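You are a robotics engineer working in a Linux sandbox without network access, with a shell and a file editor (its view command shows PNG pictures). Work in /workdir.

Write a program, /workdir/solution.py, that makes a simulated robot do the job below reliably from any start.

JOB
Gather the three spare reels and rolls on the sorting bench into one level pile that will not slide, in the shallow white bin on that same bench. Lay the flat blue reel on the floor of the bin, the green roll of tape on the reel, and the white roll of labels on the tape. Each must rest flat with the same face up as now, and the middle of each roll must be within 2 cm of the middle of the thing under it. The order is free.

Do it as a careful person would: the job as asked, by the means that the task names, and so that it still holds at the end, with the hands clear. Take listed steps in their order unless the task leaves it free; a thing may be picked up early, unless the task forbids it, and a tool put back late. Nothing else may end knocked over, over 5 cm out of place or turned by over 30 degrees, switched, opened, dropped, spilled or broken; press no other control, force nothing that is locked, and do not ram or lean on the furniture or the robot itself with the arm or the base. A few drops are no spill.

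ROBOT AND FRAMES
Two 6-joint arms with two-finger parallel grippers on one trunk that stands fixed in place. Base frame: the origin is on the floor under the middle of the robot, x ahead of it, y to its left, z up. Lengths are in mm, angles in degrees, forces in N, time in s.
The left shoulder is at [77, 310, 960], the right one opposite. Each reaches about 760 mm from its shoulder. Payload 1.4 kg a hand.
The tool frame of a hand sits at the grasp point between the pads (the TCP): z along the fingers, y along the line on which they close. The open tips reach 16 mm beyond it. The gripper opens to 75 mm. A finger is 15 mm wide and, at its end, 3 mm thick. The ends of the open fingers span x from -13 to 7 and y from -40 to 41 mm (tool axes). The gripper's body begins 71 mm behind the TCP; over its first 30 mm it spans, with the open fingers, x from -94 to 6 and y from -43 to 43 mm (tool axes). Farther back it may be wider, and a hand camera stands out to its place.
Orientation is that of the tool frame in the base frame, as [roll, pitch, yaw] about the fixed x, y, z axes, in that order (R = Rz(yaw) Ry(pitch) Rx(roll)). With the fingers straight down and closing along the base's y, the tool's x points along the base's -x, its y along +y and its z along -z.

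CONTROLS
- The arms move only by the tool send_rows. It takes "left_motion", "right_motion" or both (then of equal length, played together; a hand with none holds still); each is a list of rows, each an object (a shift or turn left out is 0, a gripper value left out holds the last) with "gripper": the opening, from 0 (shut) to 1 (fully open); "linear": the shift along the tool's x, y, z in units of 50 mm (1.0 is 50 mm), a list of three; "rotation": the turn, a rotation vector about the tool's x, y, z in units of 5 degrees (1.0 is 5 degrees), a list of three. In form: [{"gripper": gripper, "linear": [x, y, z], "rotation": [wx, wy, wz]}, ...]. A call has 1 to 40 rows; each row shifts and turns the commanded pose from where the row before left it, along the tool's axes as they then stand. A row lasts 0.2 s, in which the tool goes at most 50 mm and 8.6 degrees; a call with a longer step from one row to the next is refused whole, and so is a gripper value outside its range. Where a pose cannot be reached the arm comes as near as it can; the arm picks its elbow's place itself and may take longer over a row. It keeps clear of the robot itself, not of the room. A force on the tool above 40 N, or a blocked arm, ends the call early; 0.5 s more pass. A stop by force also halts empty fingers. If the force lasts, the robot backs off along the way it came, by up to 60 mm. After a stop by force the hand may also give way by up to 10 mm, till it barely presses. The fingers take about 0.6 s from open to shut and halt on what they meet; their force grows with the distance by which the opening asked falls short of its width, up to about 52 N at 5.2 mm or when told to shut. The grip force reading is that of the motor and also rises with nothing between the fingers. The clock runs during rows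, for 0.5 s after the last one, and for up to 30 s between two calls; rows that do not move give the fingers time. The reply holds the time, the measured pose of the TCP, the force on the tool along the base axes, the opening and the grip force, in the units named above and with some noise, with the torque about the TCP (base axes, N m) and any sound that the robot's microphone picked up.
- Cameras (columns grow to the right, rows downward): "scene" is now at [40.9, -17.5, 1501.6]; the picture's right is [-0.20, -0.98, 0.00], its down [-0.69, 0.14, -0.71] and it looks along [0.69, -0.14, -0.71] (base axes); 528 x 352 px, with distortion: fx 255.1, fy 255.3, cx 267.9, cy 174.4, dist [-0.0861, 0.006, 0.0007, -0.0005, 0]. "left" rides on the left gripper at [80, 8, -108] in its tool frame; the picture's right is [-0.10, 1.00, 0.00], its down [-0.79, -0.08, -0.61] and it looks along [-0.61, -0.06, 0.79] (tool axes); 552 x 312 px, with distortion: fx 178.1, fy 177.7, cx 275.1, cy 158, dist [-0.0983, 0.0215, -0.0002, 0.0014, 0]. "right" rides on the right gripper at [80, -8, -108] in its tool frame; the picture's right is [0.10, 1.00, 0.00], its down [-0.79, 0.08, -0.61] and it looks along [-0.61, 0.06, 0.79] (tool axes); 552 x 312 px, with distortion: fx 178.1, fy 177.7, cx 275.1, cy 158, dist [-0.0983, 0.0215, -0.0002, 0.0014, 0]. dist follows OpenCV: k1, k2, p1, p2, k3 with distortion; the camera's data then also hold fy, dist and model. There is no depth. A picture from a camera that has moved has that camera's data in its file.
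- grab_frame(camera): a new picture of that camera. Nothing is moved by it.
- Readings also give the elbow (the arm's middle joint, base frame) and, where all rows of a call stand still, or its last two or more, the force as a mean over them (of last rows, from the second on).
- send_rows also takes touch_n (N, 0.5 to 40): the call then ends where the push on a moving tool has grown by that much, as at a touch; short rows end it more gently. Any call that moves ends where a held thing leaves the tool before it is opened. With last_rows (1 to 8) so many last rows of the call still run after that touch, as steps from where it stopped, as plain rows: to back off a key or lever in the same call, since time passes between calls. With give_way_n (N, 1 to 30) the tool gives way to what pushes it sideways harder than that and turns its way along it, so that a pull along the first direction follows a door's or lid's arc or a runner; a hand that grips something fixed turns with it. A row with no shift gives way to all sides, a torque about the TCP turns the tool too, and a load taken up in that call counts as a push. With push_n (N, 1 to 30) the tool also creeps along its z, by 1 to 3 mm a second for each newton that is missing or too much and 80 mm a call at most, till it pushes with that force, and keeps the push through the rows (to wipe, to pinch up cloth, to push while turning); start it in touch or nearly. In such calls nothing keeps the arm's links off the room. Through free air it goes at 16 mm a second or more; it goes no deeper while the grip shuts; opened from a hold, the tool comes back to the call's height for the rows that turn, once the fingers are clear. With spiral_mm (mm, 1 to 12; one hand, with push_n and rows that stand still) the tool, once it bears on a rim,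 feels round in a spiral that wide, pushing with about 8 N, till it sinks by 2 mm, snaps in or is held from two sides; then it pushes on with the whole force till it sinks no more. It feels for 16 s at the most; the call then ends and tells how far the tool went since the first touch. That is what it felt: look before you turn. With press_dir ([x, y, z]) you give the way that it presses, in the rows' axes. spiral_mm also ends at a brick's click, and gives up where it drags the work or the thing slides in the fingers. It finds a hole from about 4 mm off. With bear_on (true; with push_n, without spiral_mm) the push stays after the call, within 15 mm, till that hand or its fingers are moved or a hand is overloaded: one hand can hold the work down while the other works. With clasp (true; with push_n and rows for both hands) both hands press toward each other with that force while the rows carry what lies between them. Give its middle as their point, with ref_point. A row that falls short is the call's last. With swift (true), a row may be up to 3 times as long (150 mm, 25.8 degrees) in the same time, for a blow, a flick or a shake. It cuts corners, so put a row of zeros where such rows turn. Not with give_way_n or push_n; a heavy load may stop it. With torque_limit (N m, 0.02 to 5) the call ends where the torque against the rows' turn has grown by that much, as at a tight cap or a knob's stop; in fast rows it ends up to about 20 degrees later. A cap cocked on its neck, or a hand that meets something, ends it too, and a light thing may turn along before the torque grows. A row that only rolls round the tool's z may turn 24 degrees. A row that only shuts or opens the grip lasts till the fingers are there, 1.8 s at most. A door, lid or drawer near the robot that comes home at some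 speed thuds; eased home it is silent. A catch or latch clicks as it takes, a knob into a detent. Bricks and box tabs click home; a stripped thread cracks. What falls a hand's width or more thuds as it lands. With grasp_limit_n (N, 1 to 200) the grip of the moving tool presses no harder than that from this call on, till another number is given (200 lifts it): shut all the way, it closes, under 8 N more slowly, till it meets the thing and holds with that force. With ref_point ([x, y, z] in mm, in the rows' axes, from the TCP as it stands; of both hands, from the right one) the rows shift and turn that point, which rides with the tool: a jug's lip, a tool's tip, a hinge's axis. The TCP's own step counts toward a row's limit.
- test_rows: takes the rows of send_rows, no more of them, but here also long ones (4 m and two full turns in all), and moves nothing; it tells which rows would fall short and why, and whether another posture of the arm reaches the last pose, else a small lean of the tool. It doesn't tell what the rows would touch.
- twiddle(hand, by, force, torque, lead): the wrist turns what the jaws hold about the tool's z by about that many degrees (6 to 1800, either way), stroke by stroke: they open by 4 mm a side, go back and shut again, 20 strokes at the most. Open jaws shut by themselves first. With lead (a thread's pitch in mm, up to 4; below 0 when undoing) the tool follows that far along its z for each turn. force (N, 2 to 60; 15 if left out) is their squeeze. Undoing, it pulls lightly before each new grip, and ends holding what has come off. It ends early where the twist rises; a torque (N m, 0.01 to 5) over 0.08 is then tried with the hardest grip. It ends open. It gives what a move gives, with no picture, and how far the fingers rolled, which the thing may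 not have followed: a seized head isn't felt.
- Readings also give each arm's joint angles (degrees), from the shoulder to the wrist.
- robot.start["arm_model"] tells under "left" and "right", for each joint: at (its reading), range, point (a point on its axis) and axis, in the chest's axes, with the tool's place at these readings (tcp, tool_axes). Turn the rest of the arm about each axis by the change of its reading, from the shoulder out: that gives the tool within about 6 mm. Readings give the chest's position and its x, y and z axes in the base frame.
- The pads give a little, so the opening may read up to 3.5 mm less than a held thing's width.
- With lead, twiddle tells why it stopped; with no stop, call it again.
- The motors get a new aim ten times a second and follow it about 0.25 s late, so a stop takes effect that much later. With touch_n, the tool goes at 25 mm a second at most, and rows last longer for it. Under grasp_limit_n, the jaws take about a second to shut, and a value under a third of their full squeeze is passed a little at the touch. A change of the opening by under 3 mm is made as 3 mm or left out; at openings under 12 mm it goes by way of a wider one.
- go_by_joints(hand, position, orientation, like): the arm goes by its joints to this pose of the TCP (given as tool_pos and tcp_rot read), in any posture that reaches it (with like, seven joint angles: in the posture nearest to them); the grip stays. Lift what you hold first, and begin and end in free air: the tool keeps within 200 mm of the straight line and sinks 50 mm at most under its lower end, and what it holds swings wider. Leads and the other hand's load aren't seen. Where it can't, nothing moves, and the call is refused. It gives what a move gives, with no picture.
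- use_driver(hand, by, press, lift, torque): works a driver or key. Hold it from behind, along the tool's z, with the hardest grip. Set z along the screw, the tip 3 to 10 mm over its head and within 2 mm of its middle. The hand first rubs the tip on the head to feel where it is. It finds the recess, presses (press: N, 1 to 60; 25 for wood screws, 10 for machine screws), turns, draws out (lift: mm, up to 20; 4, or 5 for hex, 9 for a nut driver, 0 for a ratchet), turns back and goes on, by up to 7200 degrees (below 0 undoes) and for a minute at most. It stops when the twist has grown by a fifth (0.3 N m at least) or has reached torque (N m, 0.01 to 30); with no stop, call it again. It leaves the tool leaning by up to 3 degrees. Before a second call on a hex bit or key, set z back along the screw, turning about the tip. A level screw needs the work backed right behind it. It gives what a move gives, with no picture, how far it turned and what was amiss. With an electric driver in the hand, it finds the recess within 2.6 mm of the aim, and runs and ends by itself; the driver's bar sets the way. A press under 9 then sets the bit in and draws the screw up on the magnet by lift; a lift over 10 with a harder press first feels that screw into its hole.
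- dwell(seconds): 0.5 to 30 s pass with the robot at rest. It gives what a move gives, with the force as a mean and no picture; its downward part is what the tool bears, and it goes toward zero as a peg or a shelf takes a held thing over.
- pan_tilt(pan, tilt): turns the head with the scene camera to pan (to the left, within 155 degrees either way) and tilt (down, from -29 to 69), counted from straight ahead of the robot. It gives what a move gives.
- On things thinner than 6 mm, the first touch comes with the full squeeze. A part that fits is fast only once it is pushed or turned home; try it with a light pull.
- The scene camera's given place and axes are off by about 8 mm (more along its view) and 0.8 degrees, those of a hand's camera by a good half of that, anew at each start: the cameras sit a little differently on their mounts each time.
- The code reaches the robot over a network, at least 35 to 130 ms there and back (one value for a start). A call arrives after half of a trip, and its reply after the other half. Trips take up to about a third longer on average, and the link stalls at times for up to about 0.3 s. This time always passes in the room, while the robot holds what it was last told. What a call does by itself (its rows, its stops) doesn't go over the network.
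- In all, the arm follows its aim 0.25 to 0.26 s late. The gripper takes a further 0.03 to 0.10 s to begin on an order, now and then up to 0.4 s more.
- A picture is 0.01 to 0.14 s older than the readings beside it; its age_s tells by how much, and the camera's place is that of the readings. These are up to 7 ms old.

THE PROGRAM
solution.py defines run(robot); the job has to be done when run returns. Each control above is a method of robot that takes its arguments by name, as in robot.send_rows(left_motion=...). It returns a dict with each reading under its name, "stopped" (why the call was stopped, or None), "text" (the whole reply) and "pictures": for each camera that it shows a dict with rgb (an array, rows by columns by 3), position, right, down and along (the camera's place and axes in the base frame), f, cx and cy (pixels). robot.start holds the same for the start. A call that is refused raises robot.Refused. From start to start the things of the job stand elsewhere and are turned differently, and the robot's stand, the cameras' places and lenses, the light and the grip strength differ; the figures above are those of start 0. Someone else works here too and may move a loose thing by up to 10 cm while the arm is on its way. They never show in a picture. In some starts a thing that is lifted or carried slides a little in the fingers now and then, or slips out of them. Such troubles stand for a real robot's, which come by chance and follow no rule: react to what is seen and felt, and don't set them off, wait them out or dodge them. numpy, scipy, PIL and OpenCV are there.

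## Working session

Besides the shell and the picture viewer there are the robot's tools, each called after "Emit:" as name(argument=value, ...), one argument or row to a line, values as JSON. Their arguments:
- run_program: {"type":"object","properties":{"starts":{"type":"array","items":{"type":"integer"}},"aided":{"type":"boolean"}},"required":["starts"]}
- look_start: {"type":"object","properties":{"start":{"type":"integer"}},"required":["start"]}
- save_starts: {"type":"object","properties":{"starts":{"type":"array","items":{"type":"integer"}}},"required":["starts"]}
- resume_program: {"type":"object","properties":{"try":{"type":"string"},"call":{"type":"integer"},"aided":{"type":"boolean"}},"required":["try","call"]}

Start 0 reads:
time: 0.0
left_tool_pos: [274.6, 445.5, 1018.7]
left_tcp_rot: [179.3, 0.1, -179.6]
left_contact_force: [-0.2, 0.1, 0.6]
left_moment: [0.02, 0.01, 0.01]
left_finger_gap: 75.0
left_gripper_force: 0.0
left_joint angles: [-29.1, 5.6, 0.0, 89.9, 84.1, 90.6, -28.6]
left_elbow: [99.8, 321.9, 1223.0]
right_tool_pos: [249.0, -109.4, 1021.0]
right_tcp_rot: [179.8, -0.2, -179.8]
right_contact_force: [0.0, -0.2, -0.3]
right_moment: [0.0, -0.01, 0.02]
right_finger_gap: 75.0
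right_gripper_force: 0.1
right_joint angles: [39.1, 7.0, 0.0, 87.8, 85.2, 89.7, 38.9]
right_elbow: [99.9, -267.1, 1221.9]
chest position: [-0.1, 0.1, 960.0]
chest axes: [[1.0, 0.0, 0.0], [0.0, 1.0, 0.0], [0.0, 0.0, 1.0]]
head pan, tilt: [-11.4, 45.0]
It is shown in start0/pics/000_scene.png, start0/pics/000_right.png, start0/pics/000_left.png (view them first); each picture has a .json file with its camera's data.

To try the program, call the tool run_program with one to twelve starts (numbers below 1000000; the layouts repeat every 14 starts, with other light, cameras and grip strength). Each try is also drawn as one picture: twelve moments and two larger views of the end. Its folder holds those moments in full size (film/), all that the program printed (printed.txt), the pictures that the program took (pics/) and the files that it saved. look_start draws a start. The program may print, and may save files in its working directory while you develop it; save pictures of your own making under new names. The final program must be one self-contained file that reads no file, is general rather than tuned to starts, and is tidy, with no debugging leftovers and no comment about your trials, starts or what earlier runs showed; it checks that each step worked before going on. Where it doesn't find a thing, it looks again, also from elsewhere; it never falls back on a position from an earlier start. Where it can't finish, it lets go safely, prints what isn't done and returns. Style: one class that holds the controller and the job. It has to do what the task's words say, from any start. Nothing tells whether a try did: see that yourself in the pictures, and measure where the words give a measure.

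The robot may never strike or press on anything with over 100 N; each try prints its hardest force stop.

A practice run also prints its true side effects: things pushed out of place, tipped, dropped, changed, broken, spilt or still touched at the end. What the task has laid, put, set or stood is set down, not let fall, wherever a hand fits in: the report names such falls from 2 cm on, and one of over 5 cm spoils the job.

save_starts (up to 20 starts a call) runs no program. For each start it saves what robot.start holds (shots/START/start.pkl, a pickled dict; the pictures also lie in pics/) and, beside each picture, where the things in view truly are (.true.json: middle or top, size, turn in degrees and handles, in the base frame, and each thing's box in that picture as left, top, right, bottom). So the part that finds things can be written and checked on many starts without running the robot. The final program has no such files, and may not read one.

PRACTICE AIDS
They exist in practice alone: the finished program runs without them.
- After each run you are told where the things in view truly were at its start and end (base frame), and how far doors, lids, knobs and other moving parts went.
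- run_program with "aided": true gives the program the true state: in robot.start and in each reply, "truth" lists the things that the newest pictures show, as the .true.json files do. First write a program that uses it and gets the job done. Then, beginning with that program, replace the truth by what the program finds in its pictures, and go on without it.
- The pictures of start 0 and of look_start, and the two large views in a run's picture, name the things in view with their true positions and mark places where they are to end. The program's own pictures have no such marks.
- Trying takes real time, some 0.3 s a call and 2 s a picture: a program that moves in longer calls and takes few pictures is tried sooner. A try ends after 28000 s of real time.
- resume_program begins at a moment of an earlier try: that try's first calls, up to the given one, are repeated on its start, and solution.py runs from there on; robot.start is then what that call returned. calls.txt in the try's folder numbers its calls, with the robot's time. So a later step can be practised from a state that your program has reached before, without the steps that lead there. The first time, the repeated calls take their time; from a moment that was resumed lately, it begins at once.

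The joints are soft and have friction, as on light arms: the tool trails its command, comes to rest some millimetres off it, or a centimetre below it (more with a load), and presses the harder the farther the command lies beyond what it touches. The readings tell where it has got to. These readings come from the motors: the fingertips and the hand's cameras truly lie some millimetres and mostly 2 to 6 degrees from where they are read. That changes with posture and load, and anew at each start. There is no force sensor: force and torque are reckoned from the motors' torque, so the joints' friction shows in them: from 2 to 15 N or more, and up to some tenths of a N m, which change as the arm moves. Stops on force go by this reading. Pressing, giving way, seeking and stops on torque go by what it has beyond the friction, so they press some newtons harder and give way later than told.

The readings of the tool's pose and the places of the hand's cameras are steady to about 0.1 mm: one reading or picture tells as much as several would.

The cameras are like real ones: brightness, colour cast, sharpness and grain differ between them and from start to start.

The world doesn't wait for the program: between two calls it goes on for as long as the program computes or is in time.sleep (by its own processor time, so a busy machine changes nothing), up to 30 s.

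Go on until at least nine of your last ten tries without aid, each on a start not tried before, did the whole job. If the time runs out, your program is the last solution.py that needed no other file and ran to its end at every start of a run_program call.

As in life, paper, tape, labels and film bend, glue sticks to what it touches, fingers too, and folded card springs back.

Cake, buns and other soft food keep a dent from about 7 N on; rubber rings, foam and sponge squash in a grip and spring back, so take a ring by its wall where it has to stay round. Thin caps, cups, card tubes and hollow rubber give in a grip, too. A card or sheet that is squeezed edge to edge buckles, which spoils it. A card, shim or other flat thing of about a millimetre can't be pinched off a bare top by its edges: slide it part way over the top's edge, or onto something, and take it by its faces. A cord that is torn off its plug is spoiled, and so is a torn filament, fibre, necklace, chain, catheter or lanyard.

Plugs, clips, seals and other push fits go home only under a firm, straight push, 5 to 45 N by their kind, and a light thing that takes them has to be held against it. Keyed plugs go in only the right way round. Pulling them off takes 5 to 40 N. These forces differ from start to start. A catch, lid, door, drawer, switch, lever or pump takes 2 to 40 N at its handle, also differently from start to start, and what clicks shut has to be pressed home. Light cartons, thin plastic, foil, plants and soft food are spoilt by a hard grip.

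```bash
cd /workdir; ls -laR . | head -50; cat start0/pics/*.json; nproc; free -g; python3 --version; python3 -c "import cv2, scipy, numpy; print(cv2.__version__, scipy.__version__, numpy.__version__)"; pip list 2>/dev/null | head -50
```

```text
.:
total 16
drwxr-xr-x  4 agent agent 4096 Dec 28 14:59 .
drwxr-xr-x 22 root  root  4096 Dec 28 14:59 ..
drwxr-xr-x  2 agent agent 4096 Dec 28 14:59 pics
drwxr-xr-x  3 agent agent 4096 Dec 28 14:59 start0

./pics:
total 8
drwxr-xr-x 2 agent agent 4096 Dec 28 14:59 .
drwxr-xr-x 4 agent agent 4096 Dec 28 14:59 ..

./start0:
total 12
drwxr-xr-x 3 agent agent 4096 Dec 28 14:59 .
drwxr-xr-x 4 agent agent 4096 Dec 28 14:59 ..
drwxr-xr-x 2 agent agent 4096 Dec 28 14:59 pics

./start0/pics:
total 864
drwxr-xr-x 2 agent agent   4096 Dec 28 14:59 .
drwxr-xr-x 3 agent agent   4096 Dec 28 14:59 ..
-rw-r--r-- 1 agent agent    275 Jan  1  1970 000_left.json
-rw-r--r-- 1 agent agent 254883 Jan  1  1970 000_left.png
-rw-r--r-- 1 agent agent    273 Jan  1  1970 000_right.json
-rw-r--r-- 1 agent agent 274679 Jan  1  1970 000_right.png
-rw-r--r-- 1 agent agent    272 Jan  1  1970 000_scene.json
-rw-r--r-- 1 agent agent 324206 Jan  1  1970 000_scene.png
{"position": [195.0, 451.3, 1127.0], "right": [0.0901, 0.9959, 0.0104], "down": [0.7865, -0.0775, 0.6128], "along": [0.6111, -0.047, -0.7902], "f": 178.1, "cx": 275.1, "cy": 158.0, "fy": 177.7, "dist": [-0.0983, 0.0215, -0.0002, 0.0014, 0], "model": "radial", "age_s": 0.106}{"position": [169.1, -118.3, 1128.2], "right": [-0.1015, 0.9949, 0.0027], "down": [0.789, 0.0788, 0.6093], "along": [0.6059, 0.064, -0.793], "f": 178.1, "cx": 275.1, "cy": 158.0, "fy": 177.7, "dist": [-0.0983, 0.0215, -0.0002, 0.0014, 0], "model": "radial", "age_s": 0.097}{"position": [40.9, -17.5, 1501.6], "right": [-0.197, -0.9804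, 0.0], "down": [-0.6934, 0.1394, -0.707], "along": [0.6931, -0.1393, -0.7073], "f": 255.1, "cx": 267.9, "cy": 174.4, "fy": 255.3, "dist": [-0.0861, 0.006, 0.0007, -0.0005, 0], "model": "radial", "age_s": 0.125}2
               total        used        free      shared  buff/cache   available
Mem:               3           0           3           0           0           3
Swap:              0           0           0
Python 3.13.15
4.12.0 1.16.1 2.3.5
```

View /workdir/start0/pics/000_scene.png

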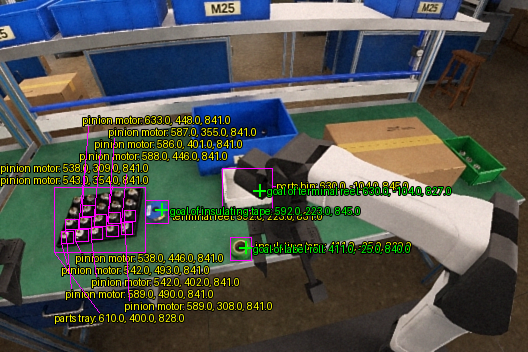

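View /workdir/start0/pics/000_right.png

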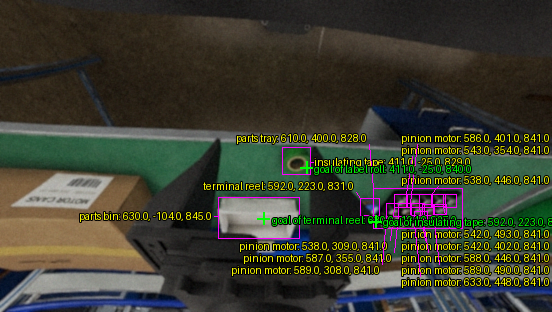

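View /workdir/start0/pics/000_left.png

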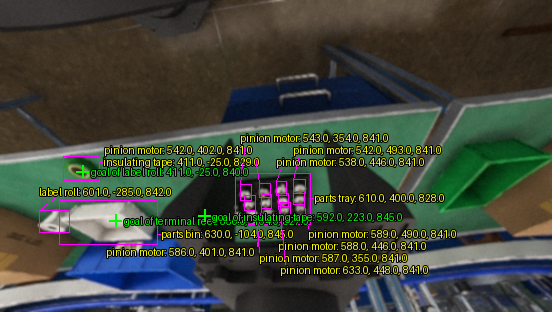

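Emit:
save_starts(
  starts=[0,1,2,3,4,5,6,7,8,9,10,11,12,13],
)

```text
shots/0: start.pkl, pics/000_scene.true.json, pics/000_right.true.json, pics/000_left.true.json
shots/1: start.pkl, pics/000_scene.true.json, pics/000_right.true.json, pics/000_left.true.json
shots/2: start.pkl, pics/000_scene.true.json, pics/000_right.true.json, pics/000_left.true.json
shots/3: start.pkl, pics/000_scene.true.json, pics/000_right.true.json, pics/000_left.true.json
shots/4: start.pkl, pics/000_scene.true.json, pics/000_right.true.json, pics/000_left.true.json
shots/5: start.pkl, pics/000_scene.true.json, pics/000_right.true.json, pics/000_left.true.json
shots/6: start.pkl, pics/000_scene.true.json, pics/000_right.true.json, pics/000_left.true.json
shots/7: start.pkl, pics/000_scene.true.json, pics/000_right.true.json, pics/000_left.true.json
shots/8: start.pkl, pics/000_scene.true.json, pics/000_right.true.json, pics/000_left.true.json
shots/9: start.pkl, pics/000_scene.true.json, pics/000_right.true.json, pics/000_left.true.json
shots/10: start.pkl, pics/000_scene.true.json, pics/000_right.true.json, pics/000_left.true.json
shots/11: start.pkl, pics/000_scene.true.json, pics/000_right.true.json, pics/000_left.true.json
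shots/12: start.pkl, pics/000_scene.true.json, pics/000_right.true.json, pics/000_left.true.json
shots/13: start.pkl, pics/000_scene.true.json, pics/000_right.true.json, pics/000_left.true.json
```

```bash
cd /workdir; ls shots/0 shots/0/pics; cat shots/0/pics/000_scene.true.json; echo; python3 -c "
import pickle
d=pickle.load(open('shots/0/start.pkl','rb'))
for k,v in d.items():
    if k=='pictures':
        for c,p in v.items(): print(c,{a:(b if a!='rgb' else b.shape) for a,b in p.items()})
    else: print(k,repr(v))
"
```

```text
shots/0:
pics
start.pkl

shots/0/pics:
000_left.json
000_left.png
000_left.true.json
000_right.json
000_right.png
000_right.true.json
000_scene.json
000_scene.png
000_scene.true.json
{"time_s": 0.0, "things": [{"name": "terminal reel", "centre": [592.0, 223.0, 831.0], "size": [70.0, 68.0, 22.0], "yaw": -177.0, "tilt": 0, "foot_top_z": [820.0, 842.0], "box": [145, 200, 168, 223]}, {"name": "parts bin", "centre": [630.0, -104.0, 845.0], "size": [200.0, 140.0, 50.0], "yaw": 89.0, "tilt": 0, "foot_top_z": [820.0, 870.0], "box": [222, 168, 272, 210]}, {"name": "insulating tape", "centre": [411.0, -25.0, 829.0], "size": [62.0, 62.0, 19.0], "yaw": 152.0, "tilt": 0, "foot_top_z": [820.0, 839.0], "box": [230, 237, 251, 260]}, {"name": "label roll", "centre": [601.0, -285.0, 842.0], "size": [60.0, 58.0, 45.0], "yaw": -18.0, "tilt": 0, "foot_top_z": [820.0, 865.0]}, {"name": "pinion motor", "centre": [538.0, 446.0, 841.0], "size": [29.0, 25.0, 37.0], "yaw": 158.0, "tilt": 0, "foot_top_z": [823.0, 860.0], "box": [75, 229, 88, 241]}, {"name": "pinion motor", "centre": [542.0, 493.0, 841.0], "size": [29.0, 25.0, 37.0], "yaw": 64.0, "tilt": 0, "foot_top_z": [823.0, 860.0], "box": [61, 231, 73, 243]}, {"name": "pinion motor", "centre": [542.0, 402.0, 841.0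], "size": [29.0, 25.0, 37.0], "yaw": 57.0, "tilt": 0, "foot_top_z": [823.0, 860.0], "box": [91, 227, 102, 239]}, {"name": "pinion motor", "centre": [543.0, 354.0, 841.0], "size": [29.0, 25.0, 37.0], "yaw": 27.0, "tilt": 0, "foot_top_z": [823.0, 860.0], "box": [106, 225, 118, 236]}, {"name": "pinion motor", "centre": [538.0, 309.0, 841.0], "size": [29.0, 25.0, 37.0], "yaw": 166.0, "tilt": 0, "foot_top_z": [823.0, 860.0], "box": [121, 222, 132, 234]}, {"name": "pinion motor", "centre": [588.0, 446.0, 841.0], "size": [29.0, 25.0, 37.0], "yaw": 46.0, "tilt": 0, "foot_top_z": [823.0, 860.0], "box": [79, 217, 91, 228]}, {"name": "pinion motor", "centre": [589.0, 490.0, 841.0], "size": [29.0, 25.0, 37.0], "yaw": -58.0, "tilt": 0, "foot_top_z": [823.0, 860.0], "box": [65, 219, 78, 229]}, {"name": "pinion motor", "centre": [586.0, 401.0, 841.0], "size": [29.0, 25.0, 37.0], "yaw": 131.0, "tilt": 0, "foot_top_z": [823.0, 860.0], "box": [94, 214, 106, 226]}, {"name": "pinion motor", "centre": [587.0, 355.0, 841.0], "size": [29.0, 25.0, 37.0], "yaw": 96.0, "tilt": 0, "foot_top_z": [823.0, 860.0], "box": [108, 212, 120, 223]}, {"name": "pinion motor", "centre": [589.0, 308.0, 841.0], "size": [29.0, 25.0, 37.0], "yaw": 27.0, "tilt": 0, "foot_top_z": [823.0, 860.0], "box": [124, 210, 135, 221]}, {"name": "parts tray", "centre": [610.0, 400.0, 828.0], "size": [238.0, 192.0, 16.0], "yaw": -90.0, "tilt": 0, "foot_top_z": [820.0, 836.0], "box": [54, 187, 145, 252]}, {"name": "pinion motor", "centre": [633.0, 448.0, 841.0], "size": [29.0, 25.0, 37.0], "yaw": 117.0, "tilt": 0, "foot_top_z": [823.0, 860.0], "box": [82, 205, 95, 216]}]}
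stopped None
text 'time: 0.0\nleft_tool_pos: [274.6, 445.5, 1018.7]\nleft_tcp_rot: [179.3, 0.1, -179.6]\nleft_contact_force: [-0.2, 0.1, 0.6]\nleft_moment: [0.02, 0.01, 0.01]\nleft_finger_gap: 75.0\nleft_gripper_force: 0.0\nleft_joint angles: [-29.1, 5.6, 0.0, 89.9, 84.1, 90.6, -28.6]\nleft_elbow: [99.8, 321.9, 1223.0]\nright_tool_pos: [249.0, -109.4, 1021.0]\nright_tcp_rot: [179.8, -0.2, -179.8]\nright_contact_force: [0.0, -0.2, -0.3]\nright_moment: [0.0, -0.01, 0.02]\nright_finger_gap: 75.0\nright_gripper_force: 0.1\nright_joint angles: [39.1, 7.0, 0.0, 87.8, 85.2, 89.7, 38.9]\nright_elbow: [99.9, -267.1, 1221.9]\nchest position: [-0.1, 0.1, 960.0]\nchest axes: [[1.0, 0.0, 0.0], [0.0, 1.0, 0.0], [0.0, 0.0, 1.0]]\nhead pan, tilt: [-11.4, 45.0]'
time 0.0
left_tool_pos [274.6, 445.5, 1018.7]
left_tcp_rot [179.3, 0.1, -179.6]
left_contact_force [-0.2, 0.1, 0.6]
left_moment [0.02, 0.01, 0.01]
left_finger_gap 75.0
left_gripper_force 0.0
left_joint angles [-29.1, 5.6, 0.0, 89.9, 84.1, 90.6, -28.6]
left_elbow [99.8, 321.9, 1223.0]
right_tool_pos [249.0, -109.4, 1021.0]
right_tcp_rot [179.8, -0.2, -179.8]
right_contact_force [0.0, -0.2, -0.3]
right_moment [0.0, -0.01, 0.02]
right_finger_gap 75.0
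right_gripper_force 0.1
right_joint angles [39.1, 7.0, 0.0, 87.8, 85.2, 89.7, 38.9]
right_elbow [99.9, -267.1, 1221.9]
chest position [-0.1, 0.1, 960.0]
chest axes [[1.0, 0.0, 0.0], [0.0, 1.0, 0.0], [0.0, 0.0, 1.0]]
head pan, tilt [-11.4, 45.0]
scene {'position': array([  40.9,  -17.5, 1501.6]), 'right': array([-0.197 , -0.9804,  0.    ]), 'down': array([-0.6934,  0.1394, -0.707 ]), 'along': array([ 0.6931, -0.1393, -0.7073]), 'f': 255.1, 'cx': 267.9, 'cy': 174.4, 'fy': 255.3, 'dist': array([-0.0861,  0.006 ,  0.0007, -0.0005,  0.    ]), 'model': 'radial', 'age_s': 0.125, 'rgb': (352, 528, 3)}
right {'position': array([ 169.1, -118.3, 1128.2]), 'right': array([-0.1015,  0.9949,  0.0027]), 'down': array([0.789 , 0.0788, 0.6093]), 'along': array([ 0.6059,  0.064 , -0.793 ]), 'f': 178.1, 'cx': 275.1, 'cy': 158.0, 'fy': 177.7, 'dist': array([-0.0983,  0.0215, -0.0002,  0.0014,  0.    ]), 'model': 'radial', 'age_s': 0.097, 'rgb': (312, 552, 3)}
left {'position': array([ 195. ,  451.3, 1127. ]), 'right': array([0.0901, 0.9959, 0.0104]), 'down': array([ 0.7865, -0.0775,  0.6128]), 'along': array([ 0.6111, -0.047 , -0.7902]), 'f': 178.1, 'cx': 275.1, 'cy': 158.0, 'fy': 177.7, 'dist': array([-0.0983,  0.0215, -0.0002,  0.0014,  0.    ]), 'model': 'radial', 'age_s': 0.106, 'rgb': (312, 552, 3)}
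arm_model {'left': {'at': [-29.08, 5.56, 0.0, 89.95, 84.1, 90.55, -28.64], 'range': [[-148.0, 173.0], [-88.0, 118.0], [0.0, 0.0], [2.0, 175.0], [-88.0, 88.0], [2.0, 178.0], [-118.0, 118.0]], 'point': [[60.0, 300.0, -40.9], [77.5, 309.7, 0.0], [77.5, 309.7, 0.0], [99.8, 322.1, 262.8], [318.0, 443.5, 299.0], [352.9, 462.9, 225.3], [318.5, 444.2, 189.7]], 'axis': [[0.0, 0.0, -1.0], [-0.4861, 0.8739, 0.0], [0.0, 0.0, 0.0], [-0.4861, 0.8739, 0.0], [-0.4861, 0.8739, 0.0], [0.8739, 0.4861, 0.0069], [-0.0013, -0.0118, 0.9999]], 'slides': [False, False, False, False, False, False, False], 'tcp': [274.6, 445.4, 58.6], 'tool_axes': [[-1.0, -0.0077, -0.0014], [-0.0077, 0.9999, 0.0118], [0.0013, 0.0118, -0.9999]]}, 'right': {'at': [39.12, 6.98, 0.0, 87.84, 85.22, 89.66, 38.9], 'range': [[-148.0, 173.0], [-88.0, 118.0], [0.0, 0.0], [2.0, 175.0], [-88.0, 88.0], [2.0, 178.0], [-118.0, 118.0]], 'point': [[60.0, -300.0, -40.9], [75.5, -287.4, 0.0], [75.5, -287.4, 0.0], [100.4, -267.1, 262.0], [293.7, -109.9, 301.2], [324.3, -85.0, 227.2], [293.5, -109.8, 191.9]], 'axis': [[0.0, 0.0, 1.0], [-0.6309, 0.7759, 0.0], [0.0, 0.0, 0.0], [-0.6309, 0.7759, 0.0], [-0.6309, 0.7759, 0.0], [-0.7759, -0.6309, 0.0007], [-0.0042, 0.0041, -1.0]], 'slides': [False, False, False, False, False, False, False], 'tcp': [249.0, -109.4, 61.1], 'tool_axes': [[-1.0, -0.0037, 0.0042], [-0.0037, 1.0, 0.0041], [-0.0042, 0.0041, -1.0]]}}
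```

```bash
cd /workdir; cat > /tmp/a.py <<'E'
import pickle,json,numpy as np,cv2
ims=[]
for s in range(14):
    d=pickle.load(open(f'shots/{s}/start.pkl','rb'))
    T={}
    for c in ['scene','left','right']:
        for t in json.load(open(f'shots/{s}/pics/000_{c}.true.json'))['things']:
            if t['name']!='pinion motor': T[t['name']]=t
    print(s,d['left_tool_pos'],d['right_tool_pos'],d['head pan, tilt'],d['chest position'], d['pictures']['scene']['position'], d['pictures']['scene']['f'],d['pictures']['left']['f'],d['pictures']['right']['f'])
    for n,t in sorted(T.items()): print('    ',n,t['centre'],t['size'],t['yaw'],t['foot_top_z'])
    ims.append(d['pictures']['scene']['rgb'])
ims.append(ims[0]*0)
for k in range(2):
    sub=ims[k*8:(k+1)*8]
    while len(sub)<8: sub.append(ims[0]*0)
    m=np.vstack([np.hstack(sub[i*2:i*2+2]) for i in range(4)])
    cv2.imwrite(f'/tmp/m{k}.png',m[:,:,::-1])
E
python3 /tmp/a.py
```

```text
0 [274.6, 445.5, 1018.7] [249.0, -109.4, 1021.0] [-11.4, 45.0] [-0.1, 0.1, 960.0] [  40.9  -17.5 1501.6] 255.1 178.1 178.1
     insulating tape [411.0, -25.0, 829.0] [62.0, 62.0, 19.0] 152.0 [820.0, 839.0]
     label roll [601.0, -285.0, 842.0] [60.0, 58.0, 45.0] -18.0 [820.0, 865.0]
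     parts bin [630.0, -104.0, 845.0] [200.0, 140.0, 50.0] 89.0 [820.0, 870.0]
     parts tray [610.0, 400.0, 828.0] [238.0, 192.0, 16.0] -90.0 [820.0, 836.0]
     terminal reel [592.0, 223.0, 831.0] [70.0, 68.0, 22.0] -177.0 [820.0, 842.0]
1 [249.0, 473.7, 1019.3] [263.7, -67.9, 1021.2] [1.2, 44.1] [-0.1, -0.0, 959.9] [  43.5    1.9 1503. ] 267.5 178.1 178.1
     insulating tape [480.0, 179.0, 829.0] [62.0, 62.0, 19.0] 87.0 [820.0, 839.0]
     label roll [637.0, -314.0, 842.0] [60.0, 58.0, 45.0] -129.0 [820.0, 865.0]
     parts bin [510.0, -44.0, 845.0] [200.0, 140.0, 50.0] 14.0 [820.0, 870.0]
     parts tray [560.0, 400.0, 828.0] [238.0, 192.0, 16.0] -90.0 [820.0, 836.0]
     terminal reel [739.0, 194.0, 831.0] [70.0, 68.0, 22.0] 111.0 [820.0, 842.0]
2 [292.5, 163.2, 1021.4] [258.3, -87.2, 1021.5] [8.4, 49.5] [0.1, -0.0, 960.0] [  37.4   12.2 1494.9] 289.1 178.1 178.1
     insulating tape [366.0, 207.0, 829.0] [62.0, 62.0, 19.0] -92.0 [820.0, 839.0]
     label roll [632.0, -273.0, 842.0] [60.0, 58.0, 45.0] -91.0 [820.0, 865.0]
     parts bin [542.0, -112.0, 845.0] [200.0, 140.0, 50.0] 174.0 [820.0, 870.0]
     parts tray [560.0, 400.0, 828.0] [238.0, 192.0, 16.0] -90.0 [820.0, 836.0]
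     terminal reel [591.0, 182.0, 831.0] [70.0, 68.0, 22.0] 53.0 [820.0, 842.0]
3 [305.3, 300.3, 1021.5] [315.8, -236.2, 1021.3] [-15.3, 44.8] [-0.1, -0.0, 959.9] [  39.7  -23.5 1501.9] 312.9 178.1 178.1
     insulating tape [438.0, -113.0, 829.0] [62.0, 62.0, 19.0] 101.0 [820.0, 839.0]
     label roll [410.0, -402.0, 842.0] [60.0, 58.0, 45.0] 126.0 [820.0, 865.0]
     parts bin [581.0, -182.0, 845.0] [200.0, 140.0, 50.0] -99.0 [820.0, 870.0]
     parts tray [610.0, 350.0, 828.0] [238.0, 192.0, 16.0] -90.0 [820.0, 836.0]
     terminal reel [488.0, -4.0, 831.0] [70.0, 68.0, 22.0] -117.0 [820.0, 842.0]
4 [276.4, 186.0, 1021.2] [265.6, -65.8, 1021.3] [-14.6, 58.9] [-0.1, 0.0, 960.1] [  25.   -18.5 1482. ] 267.1 178.1 178.1
     insulating tape [446.0, 260.0, 829.0] [62.0, 62.0, 19.0] 75.0 [820.0, 839.0]
     label roll [467.0, -287.0, 842.0] [60.0, 58.0, 45.0] -46.0 [820.0, 865.0]
     parts bin [465.0, -99.0, 845.0] [200.0, 140.0, 50.0] 177.0 [820.0, 870.0]
     terminal reel [566.0, 121.0, 831.0] [70.0, 68.0, 22.0] -88.0 [820.0, 842.0]
5 [297.5, 150.5, 1020.7] [254.0, -101.7, 1021.5] [-0.9, 59.9] [-0.1, 0.1, 959.9] [ 2.6000e+01 -1.1000e+00  1.4806e+03] 263.0 178.1 178.1
     insulating tape [409.0, 255.0, 829.0] [62.0, 62.0, 19.0] 109.0 [820.0, 839.0]
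     label roll [357.0, -270.0, 842.0] [60.0, 58.0, 45.0] -152.0 [820.0, 865.0]
     parts bin [439.0, -76.0, 845.0] [200.0, 140.0, 50.0] -158.0 [820.0, 870.0]
     parts tray [560.0, 450.0, 828.0] [238.0, 192.0, 16.0] -90.0 [820.0, 836.0]
     terminal reel [572.0, 94.0, 831.0] [70.0, 68.0, 22.0] 153.0 [820.0, 842.0]
6 [314.9, 239.4, 1021.2] [265.7, -58.4, 1021.6] [6.5, 41.3] [0.1, -0.1, 960.0] [  45.4   10.4 1507.5] 248.2 178.1 178.1
     insulating tape [439.0, 234.0, 829.0] [62.0, 62.0, 19.0] 50.0 [820.0, 839.0]
     label roll [501.0, -193.0, 842.0] [60.0, 58.0, 45.0] -85.0 [820.0, 865.0]
     parts bin [512.0, -42.0, 845.0] [200.0, 140.0, 50.0] 86.0 [820.0, 870.0]
     terminal reel [554.0, 192.0, 831.0] [70.0, 68.0, 22.0] -55.0 [820.0, 842.0]
7 [271.4, 448.5, 1019.2] [249.0, -112.6, 1021.4] [1.5, 48.2] [0.1, -0.1, 960.0] [  39.6    2.2 1496.7] 259.6 178.1 178.1
     insulating tape [406.0, 42.0, 829.0] [62.0, 62.0, 19.0] 91.0 [820.0, 839.0]
     label roll [450.0, -262.0, 842.0] [60.0, 58.0, 45.0] 101.0 [820.0, 865.0]
     parts bin [522.0, -117.0, 845.0] [200.0, 140.0, 50.0] 170.0 [820.0, 870.0]
     parts tray [610.0, 450.0, 828.0] [238.0, 192.0, 16.0] -90.0 [820.0, 836.0]
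     terminal reel [637.0, 141.0, 831.0] [70.0, 68.0, 22.0] -173.0 [820.0, 842.0]
8 [298.8, 148.3, 1021.4] [256.7, -89.5, 1021.5] [3.6, 61.6] [0.0, -0.1, 960.1] [  23.7    4.4 1478.5] 249.4 178.1 178.1
     insulating tape [366.0, 188.0, 829.0] [62.0, 62.0, 19.0] -10.0 [820.0, 839.0]
     label roll [536.0, -320.0, 842.0] [60.0, 58.0, 45.0] 144.0 [820.0, 865.0]
     parts bin [465.0, -74.0, 845.0] [200.0, 140.0, 50.0] -159.0 [820.0, 870.0]
     parts tray [510.0, 350.0, 828.0] [238.0, 192.0, 16.0] -90.0 [820.0, 836.0]
     terminal reel [531.0, 89.0, 831.0] [70.0, 68.0, 22.0] -37.0 [820.0, 842.0]
9 [273.3, 445.4, 1018.2] [251.8, -107.3, 1021.2] [-5.4, 60.8] [-0.0, -0.1, 960.0] [  24.5   -6.7 1479.5] 270.2 178.1 178.1
     insulating tape [500.0, 6.0, 829.0] [62.0, 62.0, 19.0] -11.0 [820.0, 839.0]
     label roll [396.0, -167.0, 842.0] [60.0, 58.0, 45.0] 93.0 [820.0, 865.0]
     parts bin [540.0, -163.0, 845.0] [200.0, 140.0, 50.0] -84.0 [820.0, 870.0]
     parts tray [610.0, 400.0, 828.0] [238.0, 192.0, 16.0] -90.0 [820.0, 836.0]
     terminal reel [542.0, 120.0, 831.0] [70.0, 68.0, 22.0] 22.0 [820.0, 842.0]
10 [296.3, 264.4, 1021.6] [307.2, -302.3, 884.8] [18.8, 64.8] [0.1, 0.0, 960.0] [  15.9   21.1 1474.7] 254.5 178.1 178.1
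     insulating tape [361.0, 254.0, 829.0] [62.0, 62.0, 19.0] 153.0 [820.0, 839.0]
     label roll [519.0, -236.0, 842.0] [60.0, 58.0, 45.0] 119.0 [820.0, 865.0]
     parts bin [410.0, 36.0, 845.0] [200.0, 140.0, 50.0] -91.0 [820.0, 870.0]
     parts tray [560.0, 450.0, 828.0] [238.0, 192.0, 16.0] -90.0 [820.0, 836.0]
     sealed motor can carton [580.0, -550.0, 885.0] [400.0, 300.0, 130.0] -92.0 [820.0, 950.0]
     terminal reel [479.0, 254.0, 831.0] [70.0, 68.0, 22.0] -173.0 [820.0, 842.0]
11 [280.8, 435.3, 1019.1] [290.1, -163.1, 1021.1] [-24.2, 60.4] [0.1, -0.0, 960.0] [  22.5  -30.7 1473.4] 300.2 178.1 178.1
     insulating tape [382.0, 40.0, 829.0] [62.0, 62.0, 19.0] -158.0 [820.0, 839.0]
     label roll [624.0, -333.0, 842.0] [60.0, 58.0, 45.0] 59.0 [820.0, 865.0]
     parts bin [444.0, -121.0, 845.0] [200.0, 140.0, 50.0] -18.0 [820.0, 870.0]
     parts tray [560.0, 400.0, 828.0] [238.0, 192.0, 16.0] -90.0 [820.0, 836.0]
     terminal reel [606.0, 63.0, 831.0] [70.0, 68.0, 22.0] 139.0 [820.0, 842.0]
12 [255.5, 468.7, 1018.3] [258.3, -91.7, 1021.6] [-8.3, 59.6] [0.1, -0.0, 960.1] [  25.7  -10.5 1481.1] 308.7 178.1 178.1
     insulating tape [422.0, 179.0, 829.0] [62.0, 62.0, 19.0] -129.0 [820.0, 839.0]
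     label roll [396.0, -345.0, 842.0] [60.0, 58.0, 45.0] 166.0 [820.0, 865.0]
     parts bin [486.0, -83.0, 845.0] [200.0, 140.0, 50.0] -90.0 [820.0, 870.0]
     parts tray [610.0, 400.0, 828.0] [238.0, 192.0, 16.0] -90.0 [820.0, 836.0]
     terminal reel [637.0, 158.0, 831.0] [70.0, 68.0, 22.0] 85.0 [820.0, 842.0]
13 [276.1, 444.5, 1021.4] [251.0, -109.5, 1021.0] [-0.3, 41.8] [-0.0, -0.1, 960.0] [ 4.5600e+01 -5.0000e-01  1.5066e+03] 295.3 178.1 178.1
     insulating tape [513.0, -31.0, 829.0] [62.0, 62.0, 19.0] -50.0 [820.0, 839.0]
     label roll [661.0, -332.0, 842.0] [60.0, 58.0, 45.0] -71.0 [820.0, 865.0]
     parts bin [646.0, -60.0, 845.0] [200.0, 140.0, 50.0] 91.0 [820.0, 870.0]
     parts tray [610.0, 400.0, 828.0] [238.0, 192.0, 16.0] -90.0 [820.0, 836.0]
     terminal reel [560.0, 200.0, 831.0] [70.0, 68.0, 22.0] -111.0 [820.0, 842.0]
```

View /tmp/m0.png

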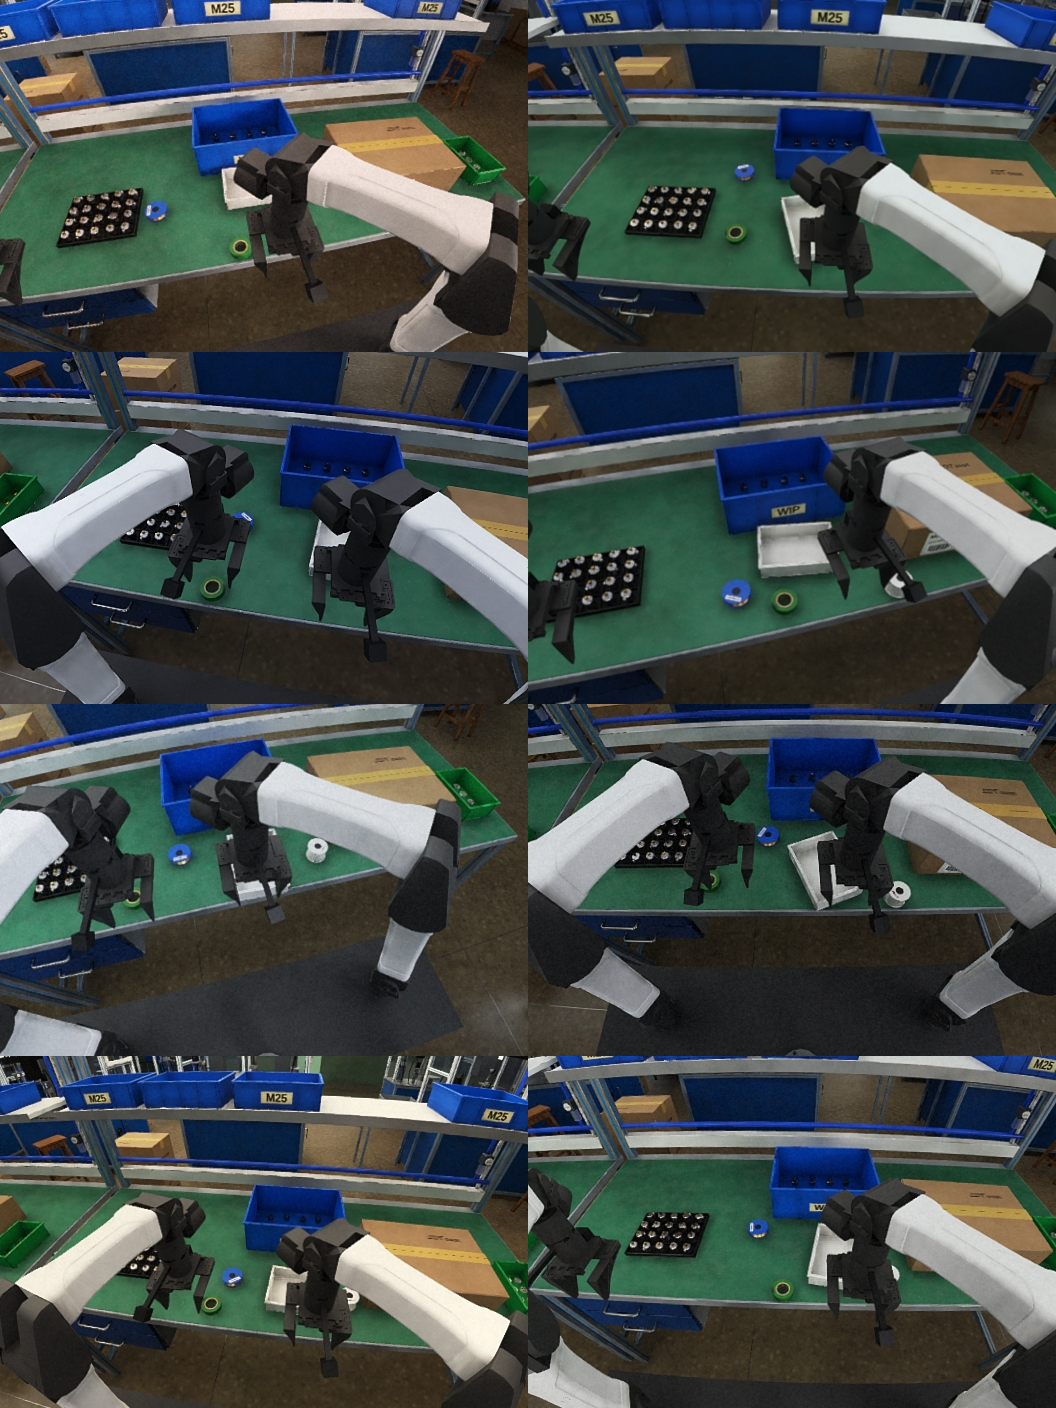

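View /tmp/m1.png

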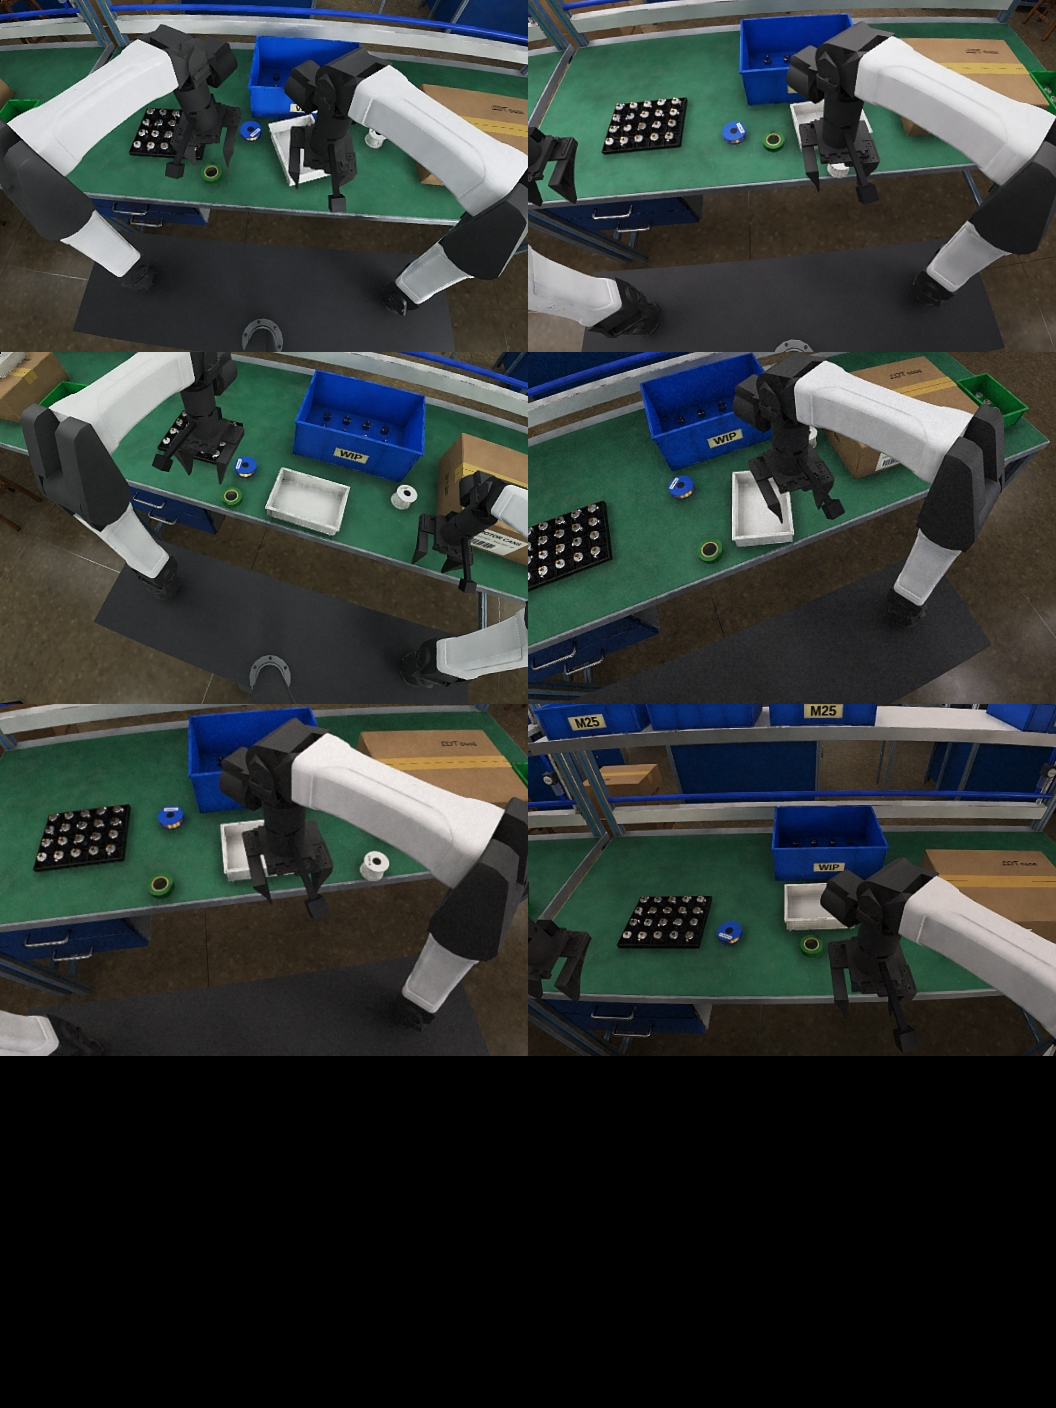

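```bash
cd /workdir; cat > /tmp/b.py <<'E'
import pickle,json,numpy as np,cv2
rows=[]
for name in ['terminal reel','insulating tape','label roll']:
    tiles=[]
    for s in range(14):
        d=pickle.load(open(f'shots/{s}/start.pkl','rb'))
        for c in ['scene','left','right']:
            for t in json.load(open(f'shots/{s}/pics/000_{c}.true.json'))['things']:
                if t['name']==name and 'box' in t:
                    b=t['box']; cx=(b[0]+b[2])//2; cy=(b[1]+b[3])//2
                    im=cv2.copyMakeBorder(d['pictures'][c]['rgb'],40,40,40,40,cv2.BORDER_CONSTANT)
                    tiles.append((b[2]-b[0],cv2.resize(im[cy+40-25:cy+40+25,cx+40-25:cx+40+25],(200,200),interpolation=cv2.INTER_CUBIC)))
    tiles.sort(key=lambda a:-a[0])
    tl=[t[1] for t in tiles[:14]]
    rows+= [np.hstack(tl[:7]),np.hstack(tl[7:14])]
cv2.imwrite('/tmp/z.png',np.vstack(rows)[:,:,::-1])
ims=[]
for s in [0,3,5,10]:
    d=pickle.load(open(f'shots/{s}/start.pkl','rb'))
    ims.append(np.hstack([d['pictures']['left']['rgb'],d['pictures']['right']['rgb']]))
cv2.imwrite('/tmp/h.png',np.vstack(ims)[:,:,::-1])
E
python3 /tmp/b.py
```

```text
(no output)
```

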